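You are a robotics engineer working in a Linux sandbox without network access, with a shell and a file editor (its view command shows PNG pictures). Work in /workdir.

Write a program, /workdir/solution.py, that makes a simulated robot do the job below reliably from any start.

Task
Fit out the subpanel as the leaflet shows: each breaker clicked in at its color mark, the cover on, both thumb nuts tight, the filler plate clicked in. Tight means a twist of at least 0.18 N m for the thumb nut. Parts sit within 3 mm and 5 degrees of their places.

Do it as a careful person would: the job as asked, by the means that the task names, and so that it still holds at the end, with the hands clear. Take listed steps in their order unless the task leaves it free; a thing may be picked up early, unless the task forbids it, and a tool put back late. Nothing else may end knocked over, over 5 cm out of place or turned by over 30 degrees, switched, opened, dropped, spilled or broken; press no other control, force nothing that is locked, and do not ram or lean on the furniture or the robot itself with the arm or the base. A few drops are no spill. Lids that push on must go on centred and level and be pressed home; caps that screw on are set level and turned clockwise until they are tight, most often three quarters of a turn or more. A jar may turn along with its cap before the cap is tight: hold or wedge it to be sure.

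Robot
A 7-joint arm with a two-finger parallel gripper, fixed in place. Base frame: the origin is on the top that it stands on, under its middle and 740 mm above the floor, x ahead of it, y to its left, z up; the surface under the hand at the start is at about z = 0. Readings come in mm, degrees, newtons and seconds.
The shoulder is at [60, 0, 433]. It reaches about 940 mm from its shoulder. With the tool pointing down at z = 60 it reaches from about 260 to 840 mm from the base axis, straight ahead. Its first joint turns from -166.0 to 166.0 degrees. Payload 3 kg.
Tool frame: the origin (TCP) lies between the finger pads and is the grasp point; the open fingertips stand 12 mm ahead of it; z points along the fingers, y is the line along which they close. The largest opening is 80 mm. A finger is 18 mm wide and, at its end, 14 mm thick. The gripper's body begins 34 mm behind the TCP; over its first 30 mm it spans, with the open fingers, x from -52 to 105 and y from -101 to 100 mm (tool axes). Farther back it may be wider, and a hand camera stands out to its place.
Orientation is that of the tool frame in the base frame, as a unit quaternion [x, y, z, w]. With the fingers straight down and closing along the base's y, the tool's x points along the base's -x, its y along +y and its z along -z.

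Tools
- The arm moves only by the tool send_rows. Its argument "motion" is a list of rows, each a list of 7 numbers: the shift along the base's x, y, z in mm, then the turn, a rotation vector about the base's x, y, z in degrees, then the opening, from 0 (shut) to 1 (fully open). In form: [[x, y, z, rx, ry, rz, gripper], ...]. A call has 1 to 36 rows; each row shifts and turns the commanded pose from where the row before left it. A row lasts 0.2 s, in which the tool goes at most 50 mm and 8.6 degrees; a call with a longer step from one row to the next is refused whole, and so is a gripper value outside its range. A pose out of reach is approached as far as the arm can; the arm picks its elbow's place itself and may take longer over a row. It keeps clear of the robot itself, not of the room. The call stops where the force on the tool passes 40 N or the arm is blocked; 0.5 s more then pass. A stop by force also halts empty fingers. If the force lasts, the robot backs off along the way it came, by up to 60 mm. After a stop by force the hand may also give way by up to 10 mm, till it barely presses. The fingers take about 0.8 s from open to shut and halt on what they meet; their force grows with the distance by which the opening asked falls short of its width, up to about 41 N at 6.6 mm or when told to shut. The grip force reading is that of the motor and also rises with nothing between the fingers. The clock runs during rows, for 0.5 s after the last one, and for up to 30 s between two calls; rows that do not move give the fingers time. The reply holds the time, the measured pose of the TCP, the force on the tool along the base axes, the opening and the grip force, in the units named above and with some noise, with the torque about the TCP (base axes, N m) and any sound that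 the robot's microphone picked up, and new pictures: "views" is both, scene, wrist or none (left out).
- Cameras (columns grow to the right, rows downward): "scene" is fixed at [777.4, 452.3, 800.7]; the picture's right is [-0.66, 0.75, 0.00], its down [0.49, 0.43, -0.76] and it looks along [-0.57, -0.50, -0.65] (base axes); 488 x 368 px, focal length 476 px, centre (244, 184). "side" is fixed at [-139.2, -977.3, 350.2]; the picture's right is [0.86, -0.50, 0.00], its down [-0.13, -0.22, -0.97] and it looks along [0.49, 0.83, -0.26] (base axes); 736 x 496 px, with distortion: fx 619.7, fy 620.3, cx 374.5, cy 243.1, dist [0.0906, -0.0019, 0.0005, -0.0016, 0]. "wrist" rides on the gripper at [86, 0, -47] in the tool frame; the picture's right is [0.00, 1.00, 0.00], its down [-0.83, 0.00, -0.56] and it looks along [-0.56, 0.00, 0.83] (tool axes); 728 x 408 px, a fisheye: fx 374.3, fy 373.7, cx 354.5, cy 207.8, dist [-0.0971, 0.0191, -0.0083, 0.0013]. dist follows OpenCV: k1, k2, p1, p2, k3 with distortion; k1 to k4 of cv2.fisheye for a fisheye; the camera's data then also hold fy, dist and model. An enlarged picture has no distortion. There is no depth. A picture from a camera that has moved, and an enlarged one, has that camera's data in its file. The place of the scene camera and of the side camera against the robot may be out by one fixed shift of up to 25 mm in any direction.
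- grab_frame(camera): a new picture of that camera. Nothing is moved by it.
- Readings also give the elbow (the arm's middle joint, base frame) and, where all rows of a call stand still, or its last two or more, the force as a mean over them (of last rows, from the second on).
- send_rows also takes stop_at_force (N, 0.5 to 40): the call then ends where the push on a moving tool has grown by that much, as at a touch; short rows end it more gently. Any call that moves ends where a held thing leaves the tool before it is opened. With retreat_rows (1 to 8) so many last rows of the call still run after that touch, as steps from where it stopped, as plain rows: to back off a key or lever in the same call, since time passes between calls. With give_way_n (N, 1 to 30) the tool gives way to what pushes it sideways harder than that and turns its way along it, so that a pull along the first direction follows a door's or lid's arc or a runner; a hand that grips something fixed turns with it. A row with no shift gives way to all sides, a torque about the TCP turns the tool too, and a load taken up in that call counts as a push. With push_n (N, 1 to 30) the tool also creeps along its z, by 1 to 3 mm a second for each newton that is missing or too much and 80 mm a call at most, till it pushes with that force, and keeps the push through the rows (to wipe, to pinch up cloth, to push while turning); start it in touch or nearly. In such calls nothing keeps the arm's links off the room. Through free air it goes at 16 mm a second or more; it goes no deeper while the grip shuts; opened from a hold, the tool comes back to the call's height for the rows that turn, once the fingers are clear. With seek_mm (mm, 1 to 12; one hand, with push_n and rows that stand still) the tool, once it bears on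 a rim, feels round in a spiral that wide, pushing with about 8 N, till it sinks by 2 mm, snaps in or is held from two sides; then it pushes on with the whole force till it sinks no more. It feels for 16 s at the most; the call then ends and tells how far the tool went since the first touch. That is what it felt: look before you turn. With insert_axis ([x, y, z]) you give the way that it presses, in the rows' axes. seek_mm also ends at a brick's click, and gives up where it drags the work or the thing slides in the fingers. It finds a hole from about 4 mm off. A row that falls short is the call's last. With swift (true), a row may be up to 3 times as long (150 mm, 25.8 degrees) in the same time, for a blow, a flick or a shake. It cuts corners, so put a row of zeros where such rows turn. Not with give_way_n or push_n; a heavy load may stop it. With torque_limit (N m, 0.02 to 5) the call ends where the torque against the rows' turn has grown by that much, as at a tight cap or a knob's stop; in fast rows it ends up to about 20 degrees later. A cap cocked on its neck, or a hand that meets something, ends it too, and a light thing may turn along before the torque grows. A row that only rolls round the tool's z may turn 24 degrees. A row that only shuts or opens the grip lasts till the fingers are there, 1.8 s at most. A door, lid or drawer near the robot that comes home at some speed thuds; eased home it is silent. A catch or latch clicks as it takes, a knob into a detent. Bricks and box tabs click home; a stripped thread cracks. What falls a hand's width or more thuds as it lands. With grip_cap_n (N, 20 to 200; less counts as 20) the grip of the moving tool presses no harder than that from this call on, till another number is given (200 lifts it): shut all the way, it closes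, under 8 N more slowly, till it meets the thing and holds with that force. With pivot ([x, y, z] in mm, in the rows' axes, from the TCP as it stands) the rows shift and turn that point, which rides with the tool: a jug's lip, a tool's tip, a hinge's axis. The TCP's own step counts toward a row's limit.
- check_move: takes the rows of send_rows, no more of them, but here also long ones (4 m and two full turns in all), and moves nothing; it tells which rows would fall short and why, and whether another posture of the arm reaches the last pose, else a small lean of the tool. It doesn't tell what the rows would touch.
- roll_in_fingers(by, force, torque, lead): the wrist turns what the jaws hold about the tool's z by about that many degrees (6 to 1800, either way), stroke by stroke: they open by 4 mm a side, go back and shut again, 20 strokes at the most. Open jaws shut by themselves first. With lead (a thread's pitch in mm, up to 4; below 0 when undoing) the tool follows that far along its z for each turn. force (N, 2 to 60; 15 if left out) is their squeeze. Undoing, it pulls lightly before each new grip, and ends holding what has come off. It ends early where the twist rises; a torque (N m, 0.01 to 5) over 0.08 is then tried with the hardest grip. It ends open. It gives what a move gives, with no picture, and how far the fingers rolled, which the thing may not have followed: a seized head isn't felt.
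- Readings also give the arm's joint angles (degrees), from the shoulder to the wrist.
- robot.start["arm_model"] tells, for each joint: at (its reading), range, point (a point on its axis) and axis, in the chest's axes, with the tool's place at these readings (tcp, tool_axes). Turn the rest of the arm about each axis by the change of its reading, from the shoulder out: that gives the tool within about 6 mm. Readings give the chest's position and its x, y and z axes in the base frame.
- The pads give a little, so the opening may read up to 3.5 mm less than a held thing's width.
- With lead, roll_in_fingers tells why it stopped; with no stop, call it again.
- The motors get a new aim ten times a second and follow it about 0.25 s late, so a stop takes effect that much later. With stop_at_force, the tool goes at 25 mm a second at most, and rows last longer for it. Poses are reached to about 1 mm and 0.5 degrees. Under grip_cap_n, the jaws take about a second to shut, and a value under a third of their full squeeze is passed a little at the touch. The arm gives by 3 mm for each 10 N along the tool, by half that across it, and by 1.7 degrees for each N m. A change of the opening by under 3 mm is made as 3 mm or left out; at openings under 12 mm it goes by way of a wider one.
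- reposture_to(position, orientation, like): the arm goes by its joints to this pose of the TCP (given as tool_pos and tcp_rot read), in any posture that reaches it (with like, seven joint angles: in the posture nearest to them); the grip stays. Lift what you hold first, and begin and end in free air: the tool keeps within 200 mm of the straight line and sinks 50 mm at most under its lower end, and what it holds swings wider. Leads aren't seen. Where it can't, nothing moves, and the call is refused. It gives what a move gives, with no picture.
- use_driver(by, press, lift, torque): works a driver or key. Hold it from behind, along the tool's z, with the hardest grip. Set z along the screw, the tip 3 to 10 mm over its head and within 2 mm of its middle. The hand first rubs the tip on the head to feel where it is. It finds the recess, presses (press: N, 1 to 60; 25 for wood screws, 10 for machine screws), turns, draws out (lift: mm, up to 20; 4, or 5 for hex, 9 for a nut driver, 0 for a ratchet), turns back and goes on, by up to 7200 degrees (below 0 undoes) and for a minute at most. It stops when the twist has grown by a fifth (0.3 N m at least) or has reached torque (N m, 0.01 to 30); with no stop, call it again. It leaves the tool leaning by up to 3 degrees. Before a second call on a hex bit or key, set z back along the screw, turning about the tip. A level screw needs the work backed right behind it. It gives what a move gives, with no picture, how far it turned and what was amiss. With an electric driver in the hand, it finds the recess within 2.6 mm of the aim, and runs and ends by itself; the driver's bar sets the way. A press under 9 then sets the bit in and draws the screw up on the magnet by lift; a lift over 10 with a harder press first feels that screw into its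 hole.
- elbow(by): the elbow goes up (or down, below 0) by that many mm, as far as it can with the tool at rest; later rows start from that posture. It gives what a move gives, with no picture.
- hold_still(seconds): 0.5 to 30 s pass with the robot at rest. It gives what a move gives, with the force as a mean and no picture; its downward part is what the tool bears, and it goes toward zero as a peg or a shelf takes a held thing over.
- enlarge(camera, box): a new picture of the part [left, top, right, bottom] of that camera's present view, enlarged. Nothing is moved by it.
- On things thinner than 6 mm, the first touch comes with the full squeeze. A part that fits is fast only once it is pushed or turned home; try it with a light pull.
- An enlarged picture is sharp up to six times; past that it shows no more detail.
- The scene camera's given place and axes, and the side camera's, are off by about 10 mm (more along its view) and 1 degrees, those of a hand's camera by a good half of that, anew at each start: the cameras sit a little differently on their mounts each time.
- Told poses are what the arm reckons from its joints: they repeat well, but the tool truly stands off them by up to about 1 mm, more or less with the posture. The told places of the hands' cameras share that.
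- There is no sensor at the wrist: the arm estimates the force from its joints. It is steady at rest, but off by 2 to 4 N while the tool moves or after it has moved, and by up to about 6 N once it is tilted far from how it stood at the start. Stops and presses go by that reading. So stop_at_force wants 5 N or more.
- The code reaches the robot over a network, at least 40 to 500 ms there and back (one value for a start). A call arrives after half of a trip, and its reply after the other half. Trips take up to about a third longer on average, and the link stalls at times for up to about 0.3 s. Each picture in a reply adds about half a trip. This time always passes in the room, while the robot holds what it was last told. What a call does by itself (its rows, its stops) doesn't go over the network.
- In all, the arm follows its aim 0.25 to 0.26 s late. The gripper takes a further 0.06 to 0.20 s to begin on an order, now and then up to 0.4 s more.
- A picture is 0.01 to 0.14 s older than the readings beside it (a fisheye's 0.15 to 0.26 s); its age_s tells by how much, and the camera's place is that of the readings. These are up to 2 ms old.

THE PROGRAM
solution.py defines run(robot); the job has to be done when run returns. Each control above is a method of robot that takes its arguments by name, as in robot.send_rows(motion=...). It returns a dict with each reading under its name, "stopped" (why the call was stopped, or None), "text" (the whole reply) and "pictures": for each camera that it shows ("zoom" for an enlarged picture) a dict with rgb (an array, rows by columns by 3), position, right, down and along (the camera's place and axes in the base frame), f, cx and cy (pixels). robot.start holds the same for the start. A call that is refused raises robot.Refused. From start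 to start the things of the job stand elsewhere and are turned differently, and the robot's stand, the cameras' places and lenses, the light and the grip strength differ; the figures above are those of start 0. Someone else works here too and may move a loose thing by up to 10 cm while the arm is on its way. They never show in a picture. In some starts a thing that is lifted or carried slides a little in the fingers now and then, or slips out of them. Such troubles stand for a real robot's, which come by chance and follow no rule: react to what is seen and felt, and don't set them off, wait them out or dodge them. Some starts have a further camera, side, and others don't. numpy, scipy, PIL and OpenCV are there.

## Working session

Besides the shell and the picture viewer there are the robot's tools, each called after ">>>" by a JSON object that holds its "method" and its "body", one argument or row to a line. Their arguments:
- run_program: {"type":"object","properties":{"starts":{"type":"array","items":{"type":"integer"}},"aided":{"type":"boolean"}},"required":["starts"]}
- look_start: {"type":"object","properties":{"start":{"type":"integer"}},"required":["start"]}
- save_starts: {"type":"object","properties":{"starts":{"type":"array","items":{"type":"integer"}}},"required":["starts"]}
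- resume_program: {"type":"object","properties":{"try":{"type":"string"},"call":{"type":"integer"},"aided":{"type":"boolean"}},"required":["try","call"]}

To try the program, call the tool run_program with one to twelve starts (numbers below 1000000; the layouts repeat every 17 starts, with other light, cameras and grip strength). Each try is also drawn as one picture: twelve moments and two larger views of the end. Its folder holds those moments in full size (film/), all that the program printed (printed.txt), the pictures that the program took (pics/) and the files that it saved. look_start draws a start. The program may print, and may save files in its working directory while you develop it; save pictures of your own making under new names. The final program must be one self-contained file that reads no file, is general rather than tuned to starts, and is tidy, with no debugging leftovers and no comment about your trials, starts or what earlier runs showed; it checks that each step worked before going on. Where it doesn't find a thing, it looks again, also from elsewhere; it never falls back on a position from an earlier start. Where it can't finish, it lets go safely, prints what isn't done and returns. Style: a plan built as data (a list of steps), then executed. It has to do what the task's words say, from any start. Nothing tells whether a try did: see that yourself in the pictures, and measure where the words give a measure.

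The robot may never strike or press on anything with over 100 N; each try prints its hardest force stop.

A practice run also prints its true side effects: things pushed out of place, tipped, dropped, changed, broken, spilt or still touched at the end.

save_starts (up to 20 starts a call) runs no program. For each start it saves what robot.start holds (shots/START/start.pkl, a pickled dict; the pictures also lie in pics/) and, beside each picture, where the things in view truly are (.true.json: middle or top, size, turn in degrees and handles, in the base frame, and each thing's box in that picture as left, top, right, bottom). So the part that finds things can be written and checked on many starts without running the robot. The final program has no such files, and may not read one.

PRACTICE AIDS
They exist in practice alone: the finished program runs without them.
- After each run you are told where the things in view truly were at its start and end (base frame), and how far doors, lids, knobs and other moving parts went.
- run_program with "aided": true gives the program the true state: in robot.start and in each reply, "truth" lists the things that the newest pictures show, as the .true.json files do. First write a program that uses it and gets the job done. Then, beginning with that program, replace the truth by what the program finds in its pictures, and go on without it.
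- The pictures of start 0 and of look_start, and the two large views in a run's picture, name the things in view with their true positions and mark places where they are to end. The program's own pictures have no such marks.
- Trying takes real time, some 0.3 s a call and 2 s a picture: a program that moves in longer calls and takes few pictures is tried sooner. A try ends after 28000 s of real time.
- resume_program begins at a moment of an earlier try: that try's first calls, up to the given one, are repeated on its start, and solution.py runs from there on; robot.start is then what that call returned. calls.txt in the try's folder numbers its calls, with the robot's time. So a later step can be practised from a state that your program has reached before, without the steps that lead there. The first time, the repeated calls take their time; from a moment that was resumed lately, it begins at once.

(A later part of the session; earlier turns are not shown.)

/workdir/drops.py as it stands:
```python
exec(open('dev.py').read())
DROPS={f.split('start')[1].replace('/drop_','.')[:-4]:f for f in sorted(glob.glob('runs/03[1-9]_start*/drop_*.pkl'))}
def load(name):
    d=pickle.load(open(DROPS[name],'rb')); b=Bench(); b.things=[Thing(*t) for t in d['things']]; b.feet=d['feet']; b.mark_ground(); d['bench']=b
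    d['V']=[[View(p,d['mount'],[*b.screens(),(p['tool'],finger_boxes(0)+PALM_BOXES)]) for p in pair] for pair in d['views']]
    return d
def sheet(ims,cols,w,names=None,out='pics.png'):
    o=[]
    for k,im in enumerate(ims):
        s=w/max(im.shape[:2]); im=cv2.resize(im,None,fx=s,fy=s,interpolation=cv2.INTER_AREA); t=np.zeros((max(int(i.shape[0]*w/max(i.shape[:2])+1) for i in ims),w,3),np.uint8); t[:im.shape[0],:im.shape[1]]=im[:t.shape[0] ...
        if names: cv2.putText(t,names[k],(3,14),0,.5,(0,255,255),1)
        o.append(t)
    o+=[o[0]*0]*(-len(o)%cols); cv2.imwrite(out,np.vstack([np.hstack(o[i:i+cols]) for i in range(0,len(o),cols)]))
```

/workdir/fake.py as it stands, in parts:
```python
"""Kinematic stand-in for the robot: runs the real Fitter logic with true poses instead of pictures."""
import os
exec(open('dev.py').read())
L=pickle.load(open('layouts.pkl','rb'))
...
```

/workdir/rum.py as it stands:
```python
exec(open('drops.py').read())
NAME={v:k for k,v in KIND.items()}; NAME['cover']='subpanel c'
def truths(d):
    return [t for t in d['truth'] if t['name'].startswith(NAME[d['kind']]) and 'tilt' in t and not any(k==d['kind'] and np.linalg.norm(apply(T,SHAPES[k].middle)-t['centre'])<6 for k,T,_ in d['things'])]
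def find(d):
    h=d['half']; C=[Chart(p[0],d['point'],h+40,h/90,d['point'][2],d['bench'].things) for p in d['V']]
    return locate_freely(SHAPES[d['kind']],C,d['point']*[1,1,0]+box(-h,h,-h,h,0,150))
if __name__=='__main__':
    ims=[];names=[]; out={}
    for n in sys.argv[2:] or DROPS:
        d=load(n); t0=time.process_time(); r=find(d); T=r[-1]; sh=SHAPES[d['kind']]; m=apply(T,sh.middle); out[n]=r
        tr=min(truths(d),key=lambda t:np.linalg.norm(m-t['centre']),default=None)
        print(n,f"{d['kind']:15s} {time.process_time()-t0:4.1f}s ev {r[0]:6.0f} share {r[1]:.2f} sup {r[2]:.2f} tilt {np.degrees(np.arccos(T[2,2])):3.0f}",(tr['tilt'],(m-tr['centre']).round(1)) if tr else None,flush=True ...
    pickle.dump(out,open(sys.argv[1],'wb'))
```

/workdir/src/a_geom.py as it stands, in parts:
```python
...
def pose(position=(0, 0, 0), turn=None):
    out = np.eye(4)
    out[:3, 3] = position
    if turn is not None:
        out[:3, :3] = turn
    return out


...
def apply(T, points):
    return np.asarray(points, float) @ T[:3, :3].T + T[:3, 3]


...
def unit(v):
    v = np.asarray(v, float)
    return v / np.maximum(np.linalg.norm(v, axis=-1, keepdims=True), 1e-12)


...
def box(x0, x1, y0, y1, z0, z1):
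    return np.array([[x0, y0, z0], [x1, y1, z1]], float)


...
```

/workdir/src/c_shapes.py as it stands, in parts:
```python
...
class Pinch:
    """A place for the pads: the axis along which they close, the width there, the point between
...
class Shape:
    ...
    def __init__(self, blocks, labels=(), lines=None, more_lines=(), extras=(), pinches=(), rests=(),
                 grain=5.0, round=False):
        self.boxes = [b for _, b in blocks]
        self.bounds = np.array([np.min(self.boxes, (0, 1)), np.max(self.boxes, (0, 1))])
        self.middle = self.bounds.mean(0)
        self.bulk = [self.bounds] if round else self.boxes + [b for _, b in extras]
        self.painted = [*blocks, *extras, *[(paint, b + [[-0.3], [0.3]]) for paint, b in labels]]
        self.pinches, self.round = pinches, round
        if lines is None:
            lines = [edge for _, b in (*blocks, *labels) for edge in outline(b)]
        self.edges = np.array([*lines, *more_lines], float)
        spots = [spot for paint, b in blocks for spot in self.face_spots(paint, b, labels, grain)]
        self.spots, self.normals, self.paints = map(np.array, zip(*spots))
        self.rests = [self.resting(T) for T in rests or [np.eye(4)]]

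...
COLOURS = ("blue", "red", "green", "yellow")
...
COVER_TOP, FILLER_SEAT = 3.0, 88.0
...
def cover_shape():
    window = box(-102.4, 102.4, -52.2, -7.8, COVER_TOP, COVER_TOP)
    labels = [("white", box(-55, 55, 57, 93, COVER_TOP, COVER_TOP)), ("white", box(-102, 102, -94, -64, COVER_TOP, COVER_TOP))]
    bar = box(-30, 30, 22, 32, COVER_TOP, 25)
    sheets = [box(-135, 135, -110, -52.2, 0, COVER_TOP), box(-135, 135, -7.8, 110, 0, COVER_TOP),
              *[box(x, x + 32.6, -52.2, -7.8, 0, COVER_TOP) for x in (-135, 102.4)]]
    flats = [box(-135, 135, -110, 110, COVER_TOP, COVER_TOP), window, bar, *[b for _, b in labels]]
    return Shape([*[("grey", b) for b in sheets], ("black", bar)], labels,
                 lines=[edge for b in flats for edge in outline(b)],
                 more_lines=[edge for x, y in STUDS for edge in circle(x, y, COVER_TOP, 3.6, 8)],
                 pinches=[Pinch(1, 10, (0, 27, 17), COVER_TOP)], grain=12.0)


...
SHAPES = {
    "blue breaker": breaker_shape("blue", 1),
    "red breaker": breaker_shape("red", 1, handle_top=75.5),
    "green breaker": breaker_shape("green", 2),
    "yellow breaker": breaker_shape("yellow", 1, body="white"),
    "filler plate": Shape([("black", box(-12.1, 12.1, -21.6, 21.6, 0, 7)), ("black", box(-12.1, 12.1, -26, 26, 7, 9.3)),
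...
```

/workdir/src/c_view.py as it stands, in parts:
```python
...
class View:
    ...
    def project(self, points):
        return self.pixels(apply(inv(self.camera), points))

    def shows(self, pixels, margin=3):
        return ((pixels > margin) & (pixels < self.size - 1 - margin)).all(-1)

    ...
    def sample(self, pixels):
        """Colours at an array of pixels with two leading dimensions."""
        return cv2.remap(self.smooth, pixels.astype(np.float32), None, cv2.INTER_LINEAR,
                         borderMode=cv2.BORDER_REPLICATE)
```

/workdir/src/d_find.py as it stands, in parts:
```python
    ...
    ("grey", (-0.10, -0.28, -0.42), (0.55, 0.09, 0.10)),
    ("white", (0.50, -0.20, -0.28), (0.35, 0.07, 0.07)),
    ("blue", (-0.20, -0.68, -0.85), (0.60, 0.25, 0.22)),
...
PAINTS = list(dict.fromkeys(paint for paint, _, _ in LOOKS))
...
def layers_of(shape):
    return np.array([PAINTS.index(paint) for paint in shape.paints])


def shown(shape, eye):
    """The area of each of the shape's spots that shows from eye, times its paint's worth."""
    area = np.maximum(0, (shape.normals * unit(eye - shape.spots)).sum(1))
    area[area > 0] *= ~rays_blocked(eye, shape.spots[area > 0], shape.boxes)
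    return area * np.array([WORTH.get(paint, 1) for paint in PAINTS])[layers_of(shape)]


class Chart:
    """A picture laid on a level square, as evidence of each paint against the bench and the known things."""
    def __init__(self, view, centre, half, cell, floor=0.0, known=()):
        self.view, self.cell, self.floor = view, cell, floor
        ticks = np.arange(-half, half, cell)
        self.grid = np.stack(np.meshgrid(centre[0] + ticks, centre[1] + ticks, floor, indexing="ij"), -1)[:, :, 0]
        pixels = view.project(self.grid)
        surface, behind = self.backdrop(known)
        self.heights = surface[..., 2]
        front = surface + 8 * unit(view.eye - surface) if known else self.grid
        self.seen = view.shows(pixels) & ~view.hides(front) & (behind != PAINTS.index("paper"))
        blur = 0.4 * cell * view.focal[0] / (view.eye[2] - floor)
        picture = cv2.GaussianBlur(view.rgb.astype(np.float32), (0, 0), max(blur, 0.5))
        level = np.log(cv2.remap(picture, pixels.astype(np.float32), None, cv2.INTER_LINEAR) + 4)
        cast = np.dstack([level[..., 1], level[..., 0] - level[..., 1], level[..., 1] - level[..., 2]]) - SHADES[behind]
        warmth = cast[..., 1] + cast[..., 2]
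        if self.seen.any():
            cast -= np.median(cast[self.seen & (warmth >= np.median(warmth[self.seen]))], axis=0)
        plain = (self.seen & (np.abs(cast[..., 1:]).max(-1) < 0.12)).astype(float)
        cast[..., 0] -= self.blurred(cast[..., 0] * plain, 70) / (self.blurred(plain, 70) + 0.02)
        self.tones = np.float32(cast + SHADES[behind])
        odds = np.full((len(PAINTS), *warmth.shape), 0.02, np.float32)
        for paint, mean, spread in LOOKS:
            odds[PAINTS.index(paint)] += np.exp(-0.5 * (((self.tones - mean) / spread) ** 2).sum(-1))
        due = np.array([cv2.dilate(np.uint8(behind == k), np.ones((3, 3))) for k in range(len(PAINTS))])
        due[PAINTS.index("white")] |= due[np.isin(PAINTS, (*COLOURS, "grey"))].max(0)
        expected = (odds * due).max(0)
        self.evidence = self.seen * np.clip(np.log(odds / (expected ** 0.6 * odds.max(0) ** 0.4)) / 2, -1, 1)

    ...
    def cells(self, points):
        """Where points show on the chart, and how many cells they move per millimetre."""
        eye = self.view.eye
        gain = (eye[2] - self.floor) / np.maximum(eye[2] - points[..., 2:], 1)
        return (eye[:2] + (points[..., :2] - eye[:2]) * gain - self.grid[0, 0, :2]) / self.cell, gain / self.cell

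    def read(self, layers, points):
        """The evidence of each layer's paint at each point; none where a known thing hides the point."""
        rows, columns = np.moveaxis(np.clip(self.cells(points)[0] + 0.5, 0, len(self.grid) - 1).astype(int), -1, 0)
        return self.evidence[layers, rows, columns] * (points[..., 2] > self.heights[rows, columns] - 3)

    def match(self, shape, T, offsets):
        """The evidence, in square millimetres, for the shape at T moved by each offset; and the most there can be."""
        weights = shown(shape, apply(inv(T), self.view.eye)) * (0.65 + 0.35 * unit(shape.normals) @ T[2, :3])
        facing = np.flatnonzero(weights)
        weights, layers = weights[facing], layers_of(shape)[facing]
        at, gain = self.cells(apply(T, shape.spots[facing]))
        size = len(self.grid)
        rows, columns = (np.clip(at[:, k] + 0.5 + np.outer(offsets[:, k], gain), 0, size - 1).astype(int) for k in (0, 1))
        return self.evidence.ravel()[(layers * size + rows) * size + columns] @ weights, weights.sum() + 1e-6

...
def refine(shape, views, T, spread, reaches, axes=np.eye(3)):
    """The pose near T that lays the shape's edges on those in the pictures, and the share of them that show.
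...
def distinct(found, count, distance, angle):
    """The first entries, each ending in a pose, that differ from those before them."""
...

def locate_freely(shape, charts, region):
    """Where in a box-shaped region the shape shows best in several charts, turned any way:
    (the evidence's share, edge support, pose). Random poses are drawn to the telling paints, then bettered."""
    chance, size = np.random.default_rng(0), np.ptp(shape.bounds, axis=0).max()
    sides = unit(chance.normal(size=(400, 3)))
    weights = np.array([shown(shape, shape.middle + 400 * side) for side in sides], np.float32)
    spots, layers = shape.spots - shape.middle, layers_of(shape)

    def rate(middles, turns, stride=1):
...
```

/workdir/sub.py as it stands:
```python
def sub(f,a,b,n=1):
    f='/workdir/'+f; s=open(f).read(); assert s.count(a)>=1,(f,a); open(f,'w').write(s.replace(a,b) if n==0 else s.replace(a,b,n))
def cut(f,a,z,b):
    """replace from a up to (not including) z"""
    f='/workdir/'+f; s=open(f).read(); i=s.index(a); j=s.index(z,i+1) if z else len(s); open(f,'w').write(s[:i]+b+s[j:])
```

```bash
cd /workdir && python3 - <<'E'
from sub import *
cut('src/d_find.py','    def read(self','    def match','''    def read(self, layers, points):
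        """The evidence of each layer's paint at each point, and whether no known thing lies before the point."""
        rows, columns = np.moveaxis(np.clip(self.cells(points)[0] + 0.5, 0, len(self.grid) - 1).astype(int), -1, 0)
        bare = points[..., 2] > self.heights[rows, columns] - 3
        return self.evidence[layers, rows, columns] * bare, bare

''')
cut('src/d_find.py','def locate_freely',None,'''class Rummage:
    """Looks for a shape that may lie any way up, in charts of one place from several sides.

    Random poses are drawn to where the shape's paints show, and the best are bettered in ever smaller steps."""

    def __init__(self, shape, charts):
        self.shape, self.charts = shape, charts
        self.chance = np.random.default_rng(0)
        self.sides = unit(self.chance.normal(size=(400, 3)))
        areas = np.array([shown(shape, shape.middle + 400 * side) for side in self.sides], np.float32)
        outer = areas.any(0)
        self.areas, self.layers, self.spots = areas[:, outer], layers_of(shape)[outer], shape.spots[outer] - shape.middle

    def rate(self, middles, turns, used):
        """The evidence of the spots used with the shape in each pose, less a fine for buried ones; and the most there can be."""
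        points = np.float32(middles[:, None] + self.spots[used] @ turns.transpose(0, 2, 1))
        evidence, most, buried = 0, 1e-6, True
        for chart in self.charts:
            side = (np.einsum("ni,nij->nj", chart.view.eye - middles, turns) @ self.sides.T).argmax(1)
            areas, (signs, bare) = self.areas[:, used][side], chart.read(self.layers[used], points)
            evidence, most, buried = evidence + (signs * areas).sum(1), most + areas.sum(1), buried & ~bare
        return evidence - FINE * buried @ self.areas[:, used].mean(0), most

    def draw(self, points, layer, count=20):
        """The best of many poses that put a spot of one paint on one of the points where that paint shows."""
        pull = np.maximum(0, np.mean([chart.read(layer, points)[0] for chart in self.charts], 0)) ** 6 + 1e-12
        turns = Rotation.random(6000, random_state=self.chance).as_matrix()
        anchors = np.einsum("nij,nj->ni", turns, self.chance.choice(self.spots[self.layers == layer], len(turns)))
        middles = self.chance.choice(points, len(turns), p=pull / pull.sum()) - anchors
        best = np.argsort(-self.rate(middles, turns, np.s_[::3])[0])[:count]
        return middles[best], turns[best]

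    def better(self, middles, turns, spread, tries=24):
        steps = self.chance.normal(0, spread, (2, len(turns), tries, 3)) * np.linspace(0, 1, tries)[:, None]
        middles = (middles[:, None] + steps[0] * np.abs(self.spots).max() / 6).reshape(-1, 3)
        turns = Rotation.from_rotvec(0.3 * steps[1].reshape(-1, 3)).as_matrix() @ turns.repeat(tries, axis=0)
        scores = self.rate(middles, turns, np.s_[::2])[0].reshape(-1, tries)
        order = np.argsort(-scores.max(1))[:max(12, len(scores) - 1)]
        best = order * tries + scores[order].argmax(1)
        return middles[best], turns[best]

    def locate(self, region):
        """Where the shape shows best in a box: (evidence, its share, edge support, pose)."""
        shape, points = self.shape, self.chance.uniform(*region, (200000, 3))
        middles, turns = map(np.concatenate, zip(*[self.draw(points, layer) for layer in np.unique(self.layers)]))
        for spread in np.geomspace(1, 0.08, 36):
            middles, turns = self.better(middles, turns, spread)
        results = []
        for T, in distinct([[pose(middle, R) @ pose(-shape.middle)] for middle, R in zip(middles, turns)], 6, 3, 8):
            T, support = refine(shape, [chart.view for chart in self.charts], T, [3, 3, 3, 4, 4, 4], (4, 2.5, 1.5, 1))
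            evidence, most = self.rate(apply(T, [shape.middle]), T[None, :3, :3], np.s_[:])
            results.append((evidence[0], evidence[0] / most[0], support, T))
        self.results=results
        return max(results, key=lambda result: result[0] * result[2] ** 0.3)
FINE=1.0
''')
sub('rum.py',"return locate_freely(SHAPES[d['kind']],C,d['point']*[1,1,0]+box(-h,h,-h,h,0,150))","global R; R=Rummage(SHAPES[d['kind']],C); return R.locate(d['point']*[1,1,0]+box(-h,h,-h,h,0,150))")
sub('rum.py',"if tr else None,flush","if tr else None,'' if os.environ.get('V') is None else [(int(x[0]),round(x[2],2),int(np.degrees(np.arccos(x[3][2,2]))),int(np.linalg.norm(apply(x[3],sh.middle)-m))) for x in R.results],flush")
sub('rum.py',"NAME={","import os\nNAME={")
E
cat > rum.sh <<'E'
#!/bin/bash
export OMP_NUM_THREADS=1 OPENBLAS_NUM_THREADS=1
a=(); b=(); k=0; for n in "$@"; do if ((k%2)); then b+=($n); else a+=($n); fi; k=$((k+1)); done
python3 rum.py /tmp/a.pkl ${a[@]} > /tmp/a.txt 2>&1 & python3 rum.py /tmp/b.pkl ${b[@]} > /tmp/b.txt 2>&1; wait; cat /tmp/a.txt /tmp/b.txt | sed 's/array//g; s/np.float64//g' | sort
E
chmod +x rum.sh; V=1 ./rum.sh 5001.3 5004.3 5010.3 5002.4 5009.4 5000.3 5001.1 5004.1 5005.1 5008.1 5008.2 5002.2 5003.3 5003.1
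```

```text
5000.3 cover            8.6s ev  91707 share 0.73 sup 0.36 tilt  23 (23, ([ 0.2, -0.3,  1.6])) [(91709, (0.36), 23, 0), (91710, (0.36), 23, 0), (91707, (0.36), 23, 0), (91707, (0.36), 23, 0), (91709, (0.36), 23, 0), (91706, (0.36), 23, 0)]
5001.1 thumb nut        4.5s ev    364 share 0.20 sup 0.54 tilt 169 (0, ([ 0.6, -1.1,  0.1])) [(364, (0.54), 168, 0), (344, (0.6), 177, 2), (363, (0.5), 167, 2), (330, (0.45), 165, 2), (340, (0.56), 169, 8), (347, (0.48), 167, 20)]
5001.3 filler plate     3.9s ev    279 share 0.07 sup 0.15 tilt 164 (0, ([ -56.9, -113.2,  -84.5])) [(230, (0.14), 169, 15), (278, (0.15), 164, 0), (188, (0.11), 151, 21), (259, (0.12), 50, 24), (170, (0.12), 151, 34), (2, (0.2), 173, 45)]
5002.2 red breaker      7.3s ev    333 share 0.04 sup 0.12 tilt 162 (90, ([129.3,   0.7, -39.2])) [(-1319, (0.14), 74, 142), (243, (0.1), 146, 8), (332, (0.12), 162, 0), (-1323, (0.15), 80, 144), (-1522, (0.15), 101, 135), (-368, (0.1), 141, 7)]
5002.4 cover            7.5s ev  56853 share 0.58 sup 0.64 tilt 148 (31, ([ -9.2,  -4.5, -15.6])) [(62707, (0.4), 31, 19), (62705, (0.4), 31, 19), (62705, (0.4), 31, 19), (62706, (0.4), 31, 19), (56852, (0.64), 148, 0), (56853, (0.64), 148, 0)]
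5003.1 red breaker      8.0s ev   3346 share 0.19 sup 0.47 tilt  80 (79, ([-1.2,  0.3,  0.5])) [(3346, (0.47), 79, 0), (3297, (0.47), 79, 0), (3334, (0.47), 79, 0), (3333, (0.47), 79, 0), (3215, (0.47), 79, 0), (2209, (0.22), 78, 6)]
5003.3 yellow breaker   5.5s ev   1947 share 0.12 sup 0.24 tilt  90 (90, ([-6.4,  0.7, 32.7])) [(1946, (0.24), 89, 0), (1877, (0.23), 90, 0), (1765, (0.26), 93, 31), (1533, (0.37), 91, 9), (1550, (0.22), 82, 23), (1208, (0.2), 87, 7)]
5004.1 thumb nut        4.7s ev    936 share 0.52 sup 0.43 tilt 175 (0, ([-1. ,  0.2, -1. ])) [(915, (0.4), 175, 0), (936, (0.43), 175, 0), (906, (0.43), 175, 0), (945, (0.39), 174, 0), (924, (0.43), 174, 0), (898, (0.4), 171, 1)]
5004.3 filler plate     3.9s ev    452 share 0.12 sup 0.41 tilt   7 (0, ([0.1, 0.4, 0.6])) [(218, (0.24), 94, 8), (409, (0.23), 45, 9), (399, (0.32), 31, 3), (451, (0.41), 7, 0), (390, (0.33), 122, 11), (397, (0.33), 123, 10)]
5005.1 red breaker      7.9s ev   5505 share 0.36 sup 0.29 tilt  13 (11, ([-0.2, -1. , -0.1])) [(3102, (0.28), 10, 2), (3307, (0.19), 28, 10), (5505, (0.29), 13, 0), (4308, (0.2), 27, 10), (4015, (0.21), 36, 15), (4076, (0.18), 27, 10)]
5008.1 blue breaker     7.7s ev    826 share 0.10 sup 0.31 tilt  91 (90, ([ 0.3, -0.9, -2.9])) [(772, (0.31), 90, 0), (826, (0.31), 90, 0), (825, (0.31), 90, 0), (641, (0.31), 90, 0), (188, (0.17), 96, 9), (-11, (0.18), 82, 4)]
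5008.2 red breaker      7.3s ev   1106 share 0.07 sup 0.14 tilt  88 (90, ([-32.5, -91.6, -15.7])) [(-993, (0.14), 130, 54), (1105, (0.14), 87, 0), (-873, (0.11), 134, 50), (-962, (0.11), 134, 50), (890, (0.17), 105, 13), (-331, (0.11), 98, 48)]
5009.4 cover            8.1s ev  73786 share 0.71 sup 0.63 tilt 157 (23, ([  7.9,   0.5, -16.4])) [(80210, (0.43), 23, 19), (80218, (0.43), 23, 19), (80215, (0.43), 23, 19), (80217, (0.43), 23, 19), (80222, (0.43), 23, 19), (73785, (0.63), 156, 0)]
5010.3 filler plate     3.7s ev    761 share 0.19 sup 0.05 tilt  16 (0, ([-185.4,  535.7,    8.3])) [(761, (0.05), 16, 0), (726, (0.05), 27, 21), (341, (0.11), 134, 24), (659, (0.05), 175, 15), (676, (0.06), 31, 21), (247, (0.13), 23, 22)]
```

```bash
cd /workdir && cat > evm.py <<'E'
exec(open('drops.py').read())
ims=[];names=[]
for n in sys.argv[2:]:
    d=load(n); h=d['half']; C=[Chart(p[0],d['point'],h+40,h/90,d['point'][2],d['bench'].things) for p in d['V']]
    for c in C:
        ims.append((255*(c.view.sample(c.view.project(c.grid))[:,:,::-1]/255)**.7).astype(np.uint8)); names.append(n)
        e=c.evidence[PAINTS.index(sys.argv[1])]; ims.append((np.dstack([np.maximum(-e,0)*.4,np.maximum(e,0),np.maximum(e,0)])*255).astype(np.uint8)); names.append('')
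sheet(ims,6,310,names)
E
python3 evm.py black 5001.3 5004.3 5010.3
```

```text
(no output)
```

View /workdir/pics.png

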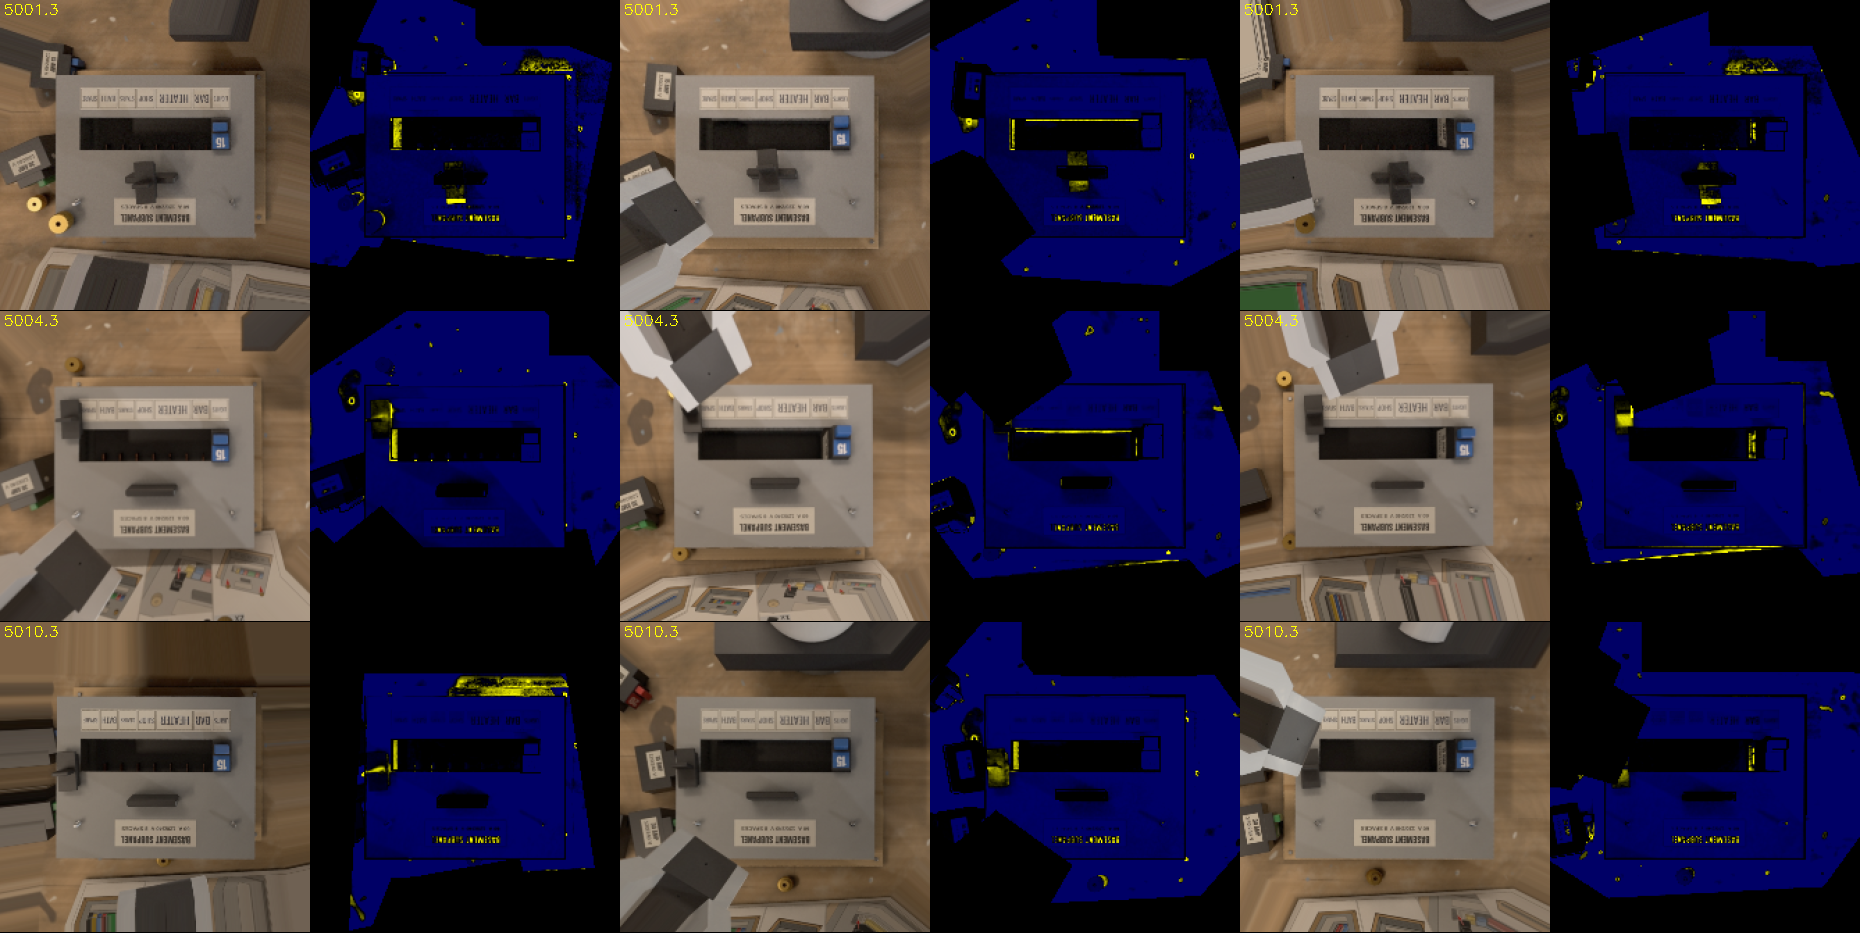

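```bash
cd /workdir && python3 - <<'E'
from sub import *
sub('src/d_find.py','''    ("white", (0.50''','''    ("sheet", (-0.10, -0.28, -0.42), (0.25, 0.09, 0.10)),
    ("white", (0.50''')
sub('src/d_find.py','''(*COLOURS, "grey"))].max(0)''','''(*COLOURS, "grey", "sheet"))].max(0)''')
sub('src/c_shapes.py','''self.painted = [*blocks, *extras,''','''self.painted = [*extras, *blocks,''')
sub('src/c_shapes.py','''pinches=[Pinch(1, 10, (0, 27, 17), COVER_TOP)], grain=12.0)''','''extras=[("sheet", b) for b in sheets], pinches=[Pinch(1, 10, (0, 27, 17), COVER_TOP)], grain=12.0)''')
sub('src/d_find.py','def draw(self, points, layer, count=20)','def draw(self, points, layer, count)')
sub('src/d_find.py','''        middles, turns = map(np.concatenate, zip(*[self.draw(points, layer) for layer in np.unique(self.layers)]))
''','''        layers = np.unique(self.layers)
        middles, turns = map(np.concatenate, zip(*[self.draw(points, layer, 60 // len(layers)) for layer in layers]))
''')
sub('src/d_find.py','''[:max(12, len(scores) - 1)]''','''[:len(scores) - 1]''')
sub('src/d_find.py','''for middle, R in zip(middles, turns)], 6, 3, 8)''','''for middle, R in zip(middles, turns)], 10, 3, 10)''')
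sub('src/d_find.py','''        anchors = np.einsum(''','''        if len(self.shape.rests) == 1:
            turns = turns[turns[:, 2, 2] > 0]
        anchors = np.einsum(''')
sub('src/d_find.py','result[2] ** 0.3','result[2]')
sub('src/d_find.py','FINE=1.0','FINE=0.5')
E
V=1 ./rum.sh 5001.3 5004.3 5010.3 5002.4 5009.4 5001.1 5004.1 5005.1 5008.1 5008.2 5003.3 5003.1 | cut -c1-330
```

```text
5001.1 thumb nut        5.4s ev    262 share 0.15 sup 0.36 tilt 116 (0, ([-5.1,  0.9, 11. ])) [(244, (0.16), 72, 11), (204, (0.23), 85, 5), (280, (0.21), 87, 7), (215, (0.19), 77, 13), (262, (0.36), 115, 0), (248, (0.17), 70, 8), (232, (0.26), 78, 13), (223, (0.28), 94, 12), (329, (0.28), 49, 11), (233, (0.33), 106, 15)]
5001.3 filler plate     5.3s ev   1405 share 0.36 sup 0.43 tilt   2 (0, ([ 1.3,  0.5, -0.8])) [(1408, (0.42), 1, 0), (1412, (0.32), 172, 16), (1411, (0.42), 0, 0), (1409, (0.42), 1, 0), (1404, (0.43), 2, 0), (1392, (0.42), 5, 0), (1395, (0.42), 5, 0), (1440, (0.31), 173, 16), (1414, (0.32), 173, 16), (1289, (0.27), 161, 14)]
5002.4 cover            8.2s ev  62802 share 0.59 sup 0.41 tilt  31 (31, ([ 0.7, -0.7,  0.7])) [(62702, (0.4), 31, 0), (62768, (0.41), 31, 0), (62802, (0.41), 31, 0), (62786, (0.4), 31, 0), (62768, (0.4), 31, 0), (62788, (0.4), 31, 0), (62764, (0.4), 31, 0), (50135, (0.15), 23, 17), (48044, (0.17), 26, 33), (45418, (0.13), 13, 4
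5003.1 red breaker      9.2s ev   3333 share 0.19 sup 0.47 tilt  80 (79, ([-1.2,  0.3,  0.5])) [(3333, (0.47), 79, 0), (3230, (0.47), 79, 0), (-151, (0.38), 79, 0), (3346, (0.47), 79, 0), (1147, (0.2), 87, 20), (1255, (0.2), 91, 19), (623, (0.18), 88, 14), (817, (0.16), 94, 27), (1257, (0.19), 93, 19), (1069, (0.16), 97, 38)]
5003.3 yellow breaker   7.3s ev   1589 share 0.09 sup 0.35 tilt  90 (90, ([-0.5,  0.5, 25.9])) [(1802, (0.23), 94, 4), (1589, (0.35), 90, 0), (1907, (0.23), 89, 9), (1521, (0.24), 99, 16), (1558, (0.33), 92, 1), (1898, (0.28), 89, 11), (1901, (0.22), 89, 10), (1923, (0.22), 87, 1), (1476, (0.37), 91, 4), (1953, (0.27), 90, 3)]
5004.1 thumb nut        5.4s ev    816 share 0.43 sup 0.26 tilt  62 (0, ([-2.5,  2.7,  4.8])) [(813, (0.21), 107, 4), (792, (0.23), 73, 1), (651, (0.23), 90, 6), (816, (0.26), 62, 0), (719, (0.18), 98, 7), (761, (0.26), 63, 0), (749, (0.21), 55, 2), (804, (0.22), 62, 0), (783, (0.25), 68, 7), (786, (0.25), 67, 6)]
5004.3 filler plate     5.2s ev   1362 share 0.37 sup 0.43 tilt   1 (0, ([ 0.9,  0.3, -0.7])) [(1361, (0.43), 1, 0), (1143, (0.26), 20, 5), (1274, (0.39), 9, 1), (1380, (0.38), 3, 0), (1182, (0.3), 26, 2), (1215, (0.35), 18, 1), (1026, (0.28), 157, 21), (1227, (0.36), 175, 15), (1207, (0.3), 26, 3), (1266, (0.32), 31, 3)]
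5005.1 red breaker      9.2s ev   5567 share 0.36 sup 0.30 tilt   9 (11, ([ 0.3, -0.7, -0.8])) [(3697, (0.25), 19, 4), (3082, (0.22), 23, 6), (3334, (0.18), 36, 14), (4071, (0.19), 37, 11), (3719, (0.21), 10, 9), (3642, (0.19), 38, 17), (4048, (0.19), 27, 10), (5566, (0.3), 9, 0), (4191, (0.17), 39, 16), (2287, (0.17), 37, 12)]
5008.1 blue breaker     9.1s ev   1311 share 0.15 sup 0.24 tilt  89 (90, ([-0.1, -0.1,  0.5])) [(810, (0.31), 90, 3), (1311, (0.24), 88, 0), (751, (0.3), 90, 4), (752, (0.31), 90, 4), (502, (0.16), 89, 9), (756, (0.31), 90, 4), (327, (0.29), 90, 3), (-227, (0.12), 92, 13), (771, (0.2), 110, 10), (807, (0.27), 110, 9)]
5008.2 red breaker      8.3s ev   1357 share 0.09 sup 0.12 tilt  91 (90, ([-33.1, -94. , -22.8])) [(-2728, (0.17), 124, 59), (-1093, (0.15), 130, 61), (-655, (0.16), 131, 55), (-626, (0.15), 127, 88), (1357, (0.12), 90, 0), (946, (0.11), 88, 9), (253, (0.17), 123, 51), (1149, (0.13), 107, 11), (-62, (0.15), 121, 43), (333, (0.14
5009.4 cover            7.1s ev  80210 share 0.74 sup 0.43 tilt  23 (23, ([0.3, 0.7, 1.7])) [(80218, (0.43), 23, 0), (80216, (0.43), 23, 0), (80209, (0.43), 23, 0), (80221, (0.43), 23, 0), (80213, (0.43), 23, 0)]
5010.3 filler plate     5.0s ev   1059 share 0.28 sup 0.41 tilt 146 (0, ([-67. , 338.1,  81. ])) [(1059, (0.41), 145, 0), (1058, (0.38), 32, 13), (932, (0.18), 163, 7), (974, (0.13), 15, 19), (817, (0.16), 36, 10), (1041, (0.1), 172, 12), (1165, (0.36), 26, 12), (1051, (0.15), 14, 18), (898, (0.14), 28, 15), (1100, (0.1), 176, 1
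```

```bash
cd /workdir; ls; wc -l src/*.py; cat opt.json; cat mk.sh
```

```text
ba.py
crop.py
dev.py
drops.py
e1.py
e2.py
e3.py
e4.py
e5.py
e6.py
ed1.py
ed2.py
ed3.py
ed4.py
ed5.py
ed6.py
edge.py
edge_0_1_2_3_4_5_6_7.txt
edge_8_9_10_11_12_13_14_15_16.txt
evm.py
ex.py
exp_base.py
exp_drop.py
exp_hand.py
exp_nut.py
exp_press.py
exp_press2.py
fake.py
fitdev.py
head.py
id1.txt
id2.txt
idall.py
idt.png
idt.py
kin.py
layouts.pkl
lg.sh
lib0.py
lint.py
mk.sh
mont.py
nuts.py
opt.json
ortho.png
ortho.py
pant.py
pics
pics.png
pics.py
rum.py
rum.sh
runs
sd.py
shots
snaps.sh
solution.py
solution_030.py
src
src_025
src_030
start0
sub.py
t1.py
t10.py
t11.py
t12.py
t13.py
t14.py
t15.py
t16.py
t17.py
t18.py
t2.py
t3.py
t4.py
t5.py
t6.py
t7.py
t8.py
t9.py
tri.py
truth.py
v
wrap.py
x0.npy
  114 src/a_geom.py
  307 src/b_arm.py
  155 src/c_shapes.py
   60 src/c_view.py
  272 src/d_find.py
  134 src/e_hand.py
  323 src/f_plan.py
  235 src/g_look.py
  378 src/h_job.py
 1978 total
{"exp":"/workdir/exp_drop.py","recovers":12}
#!/bin/bash
cat src/[a-h]_*.py $@ > solution.py
```

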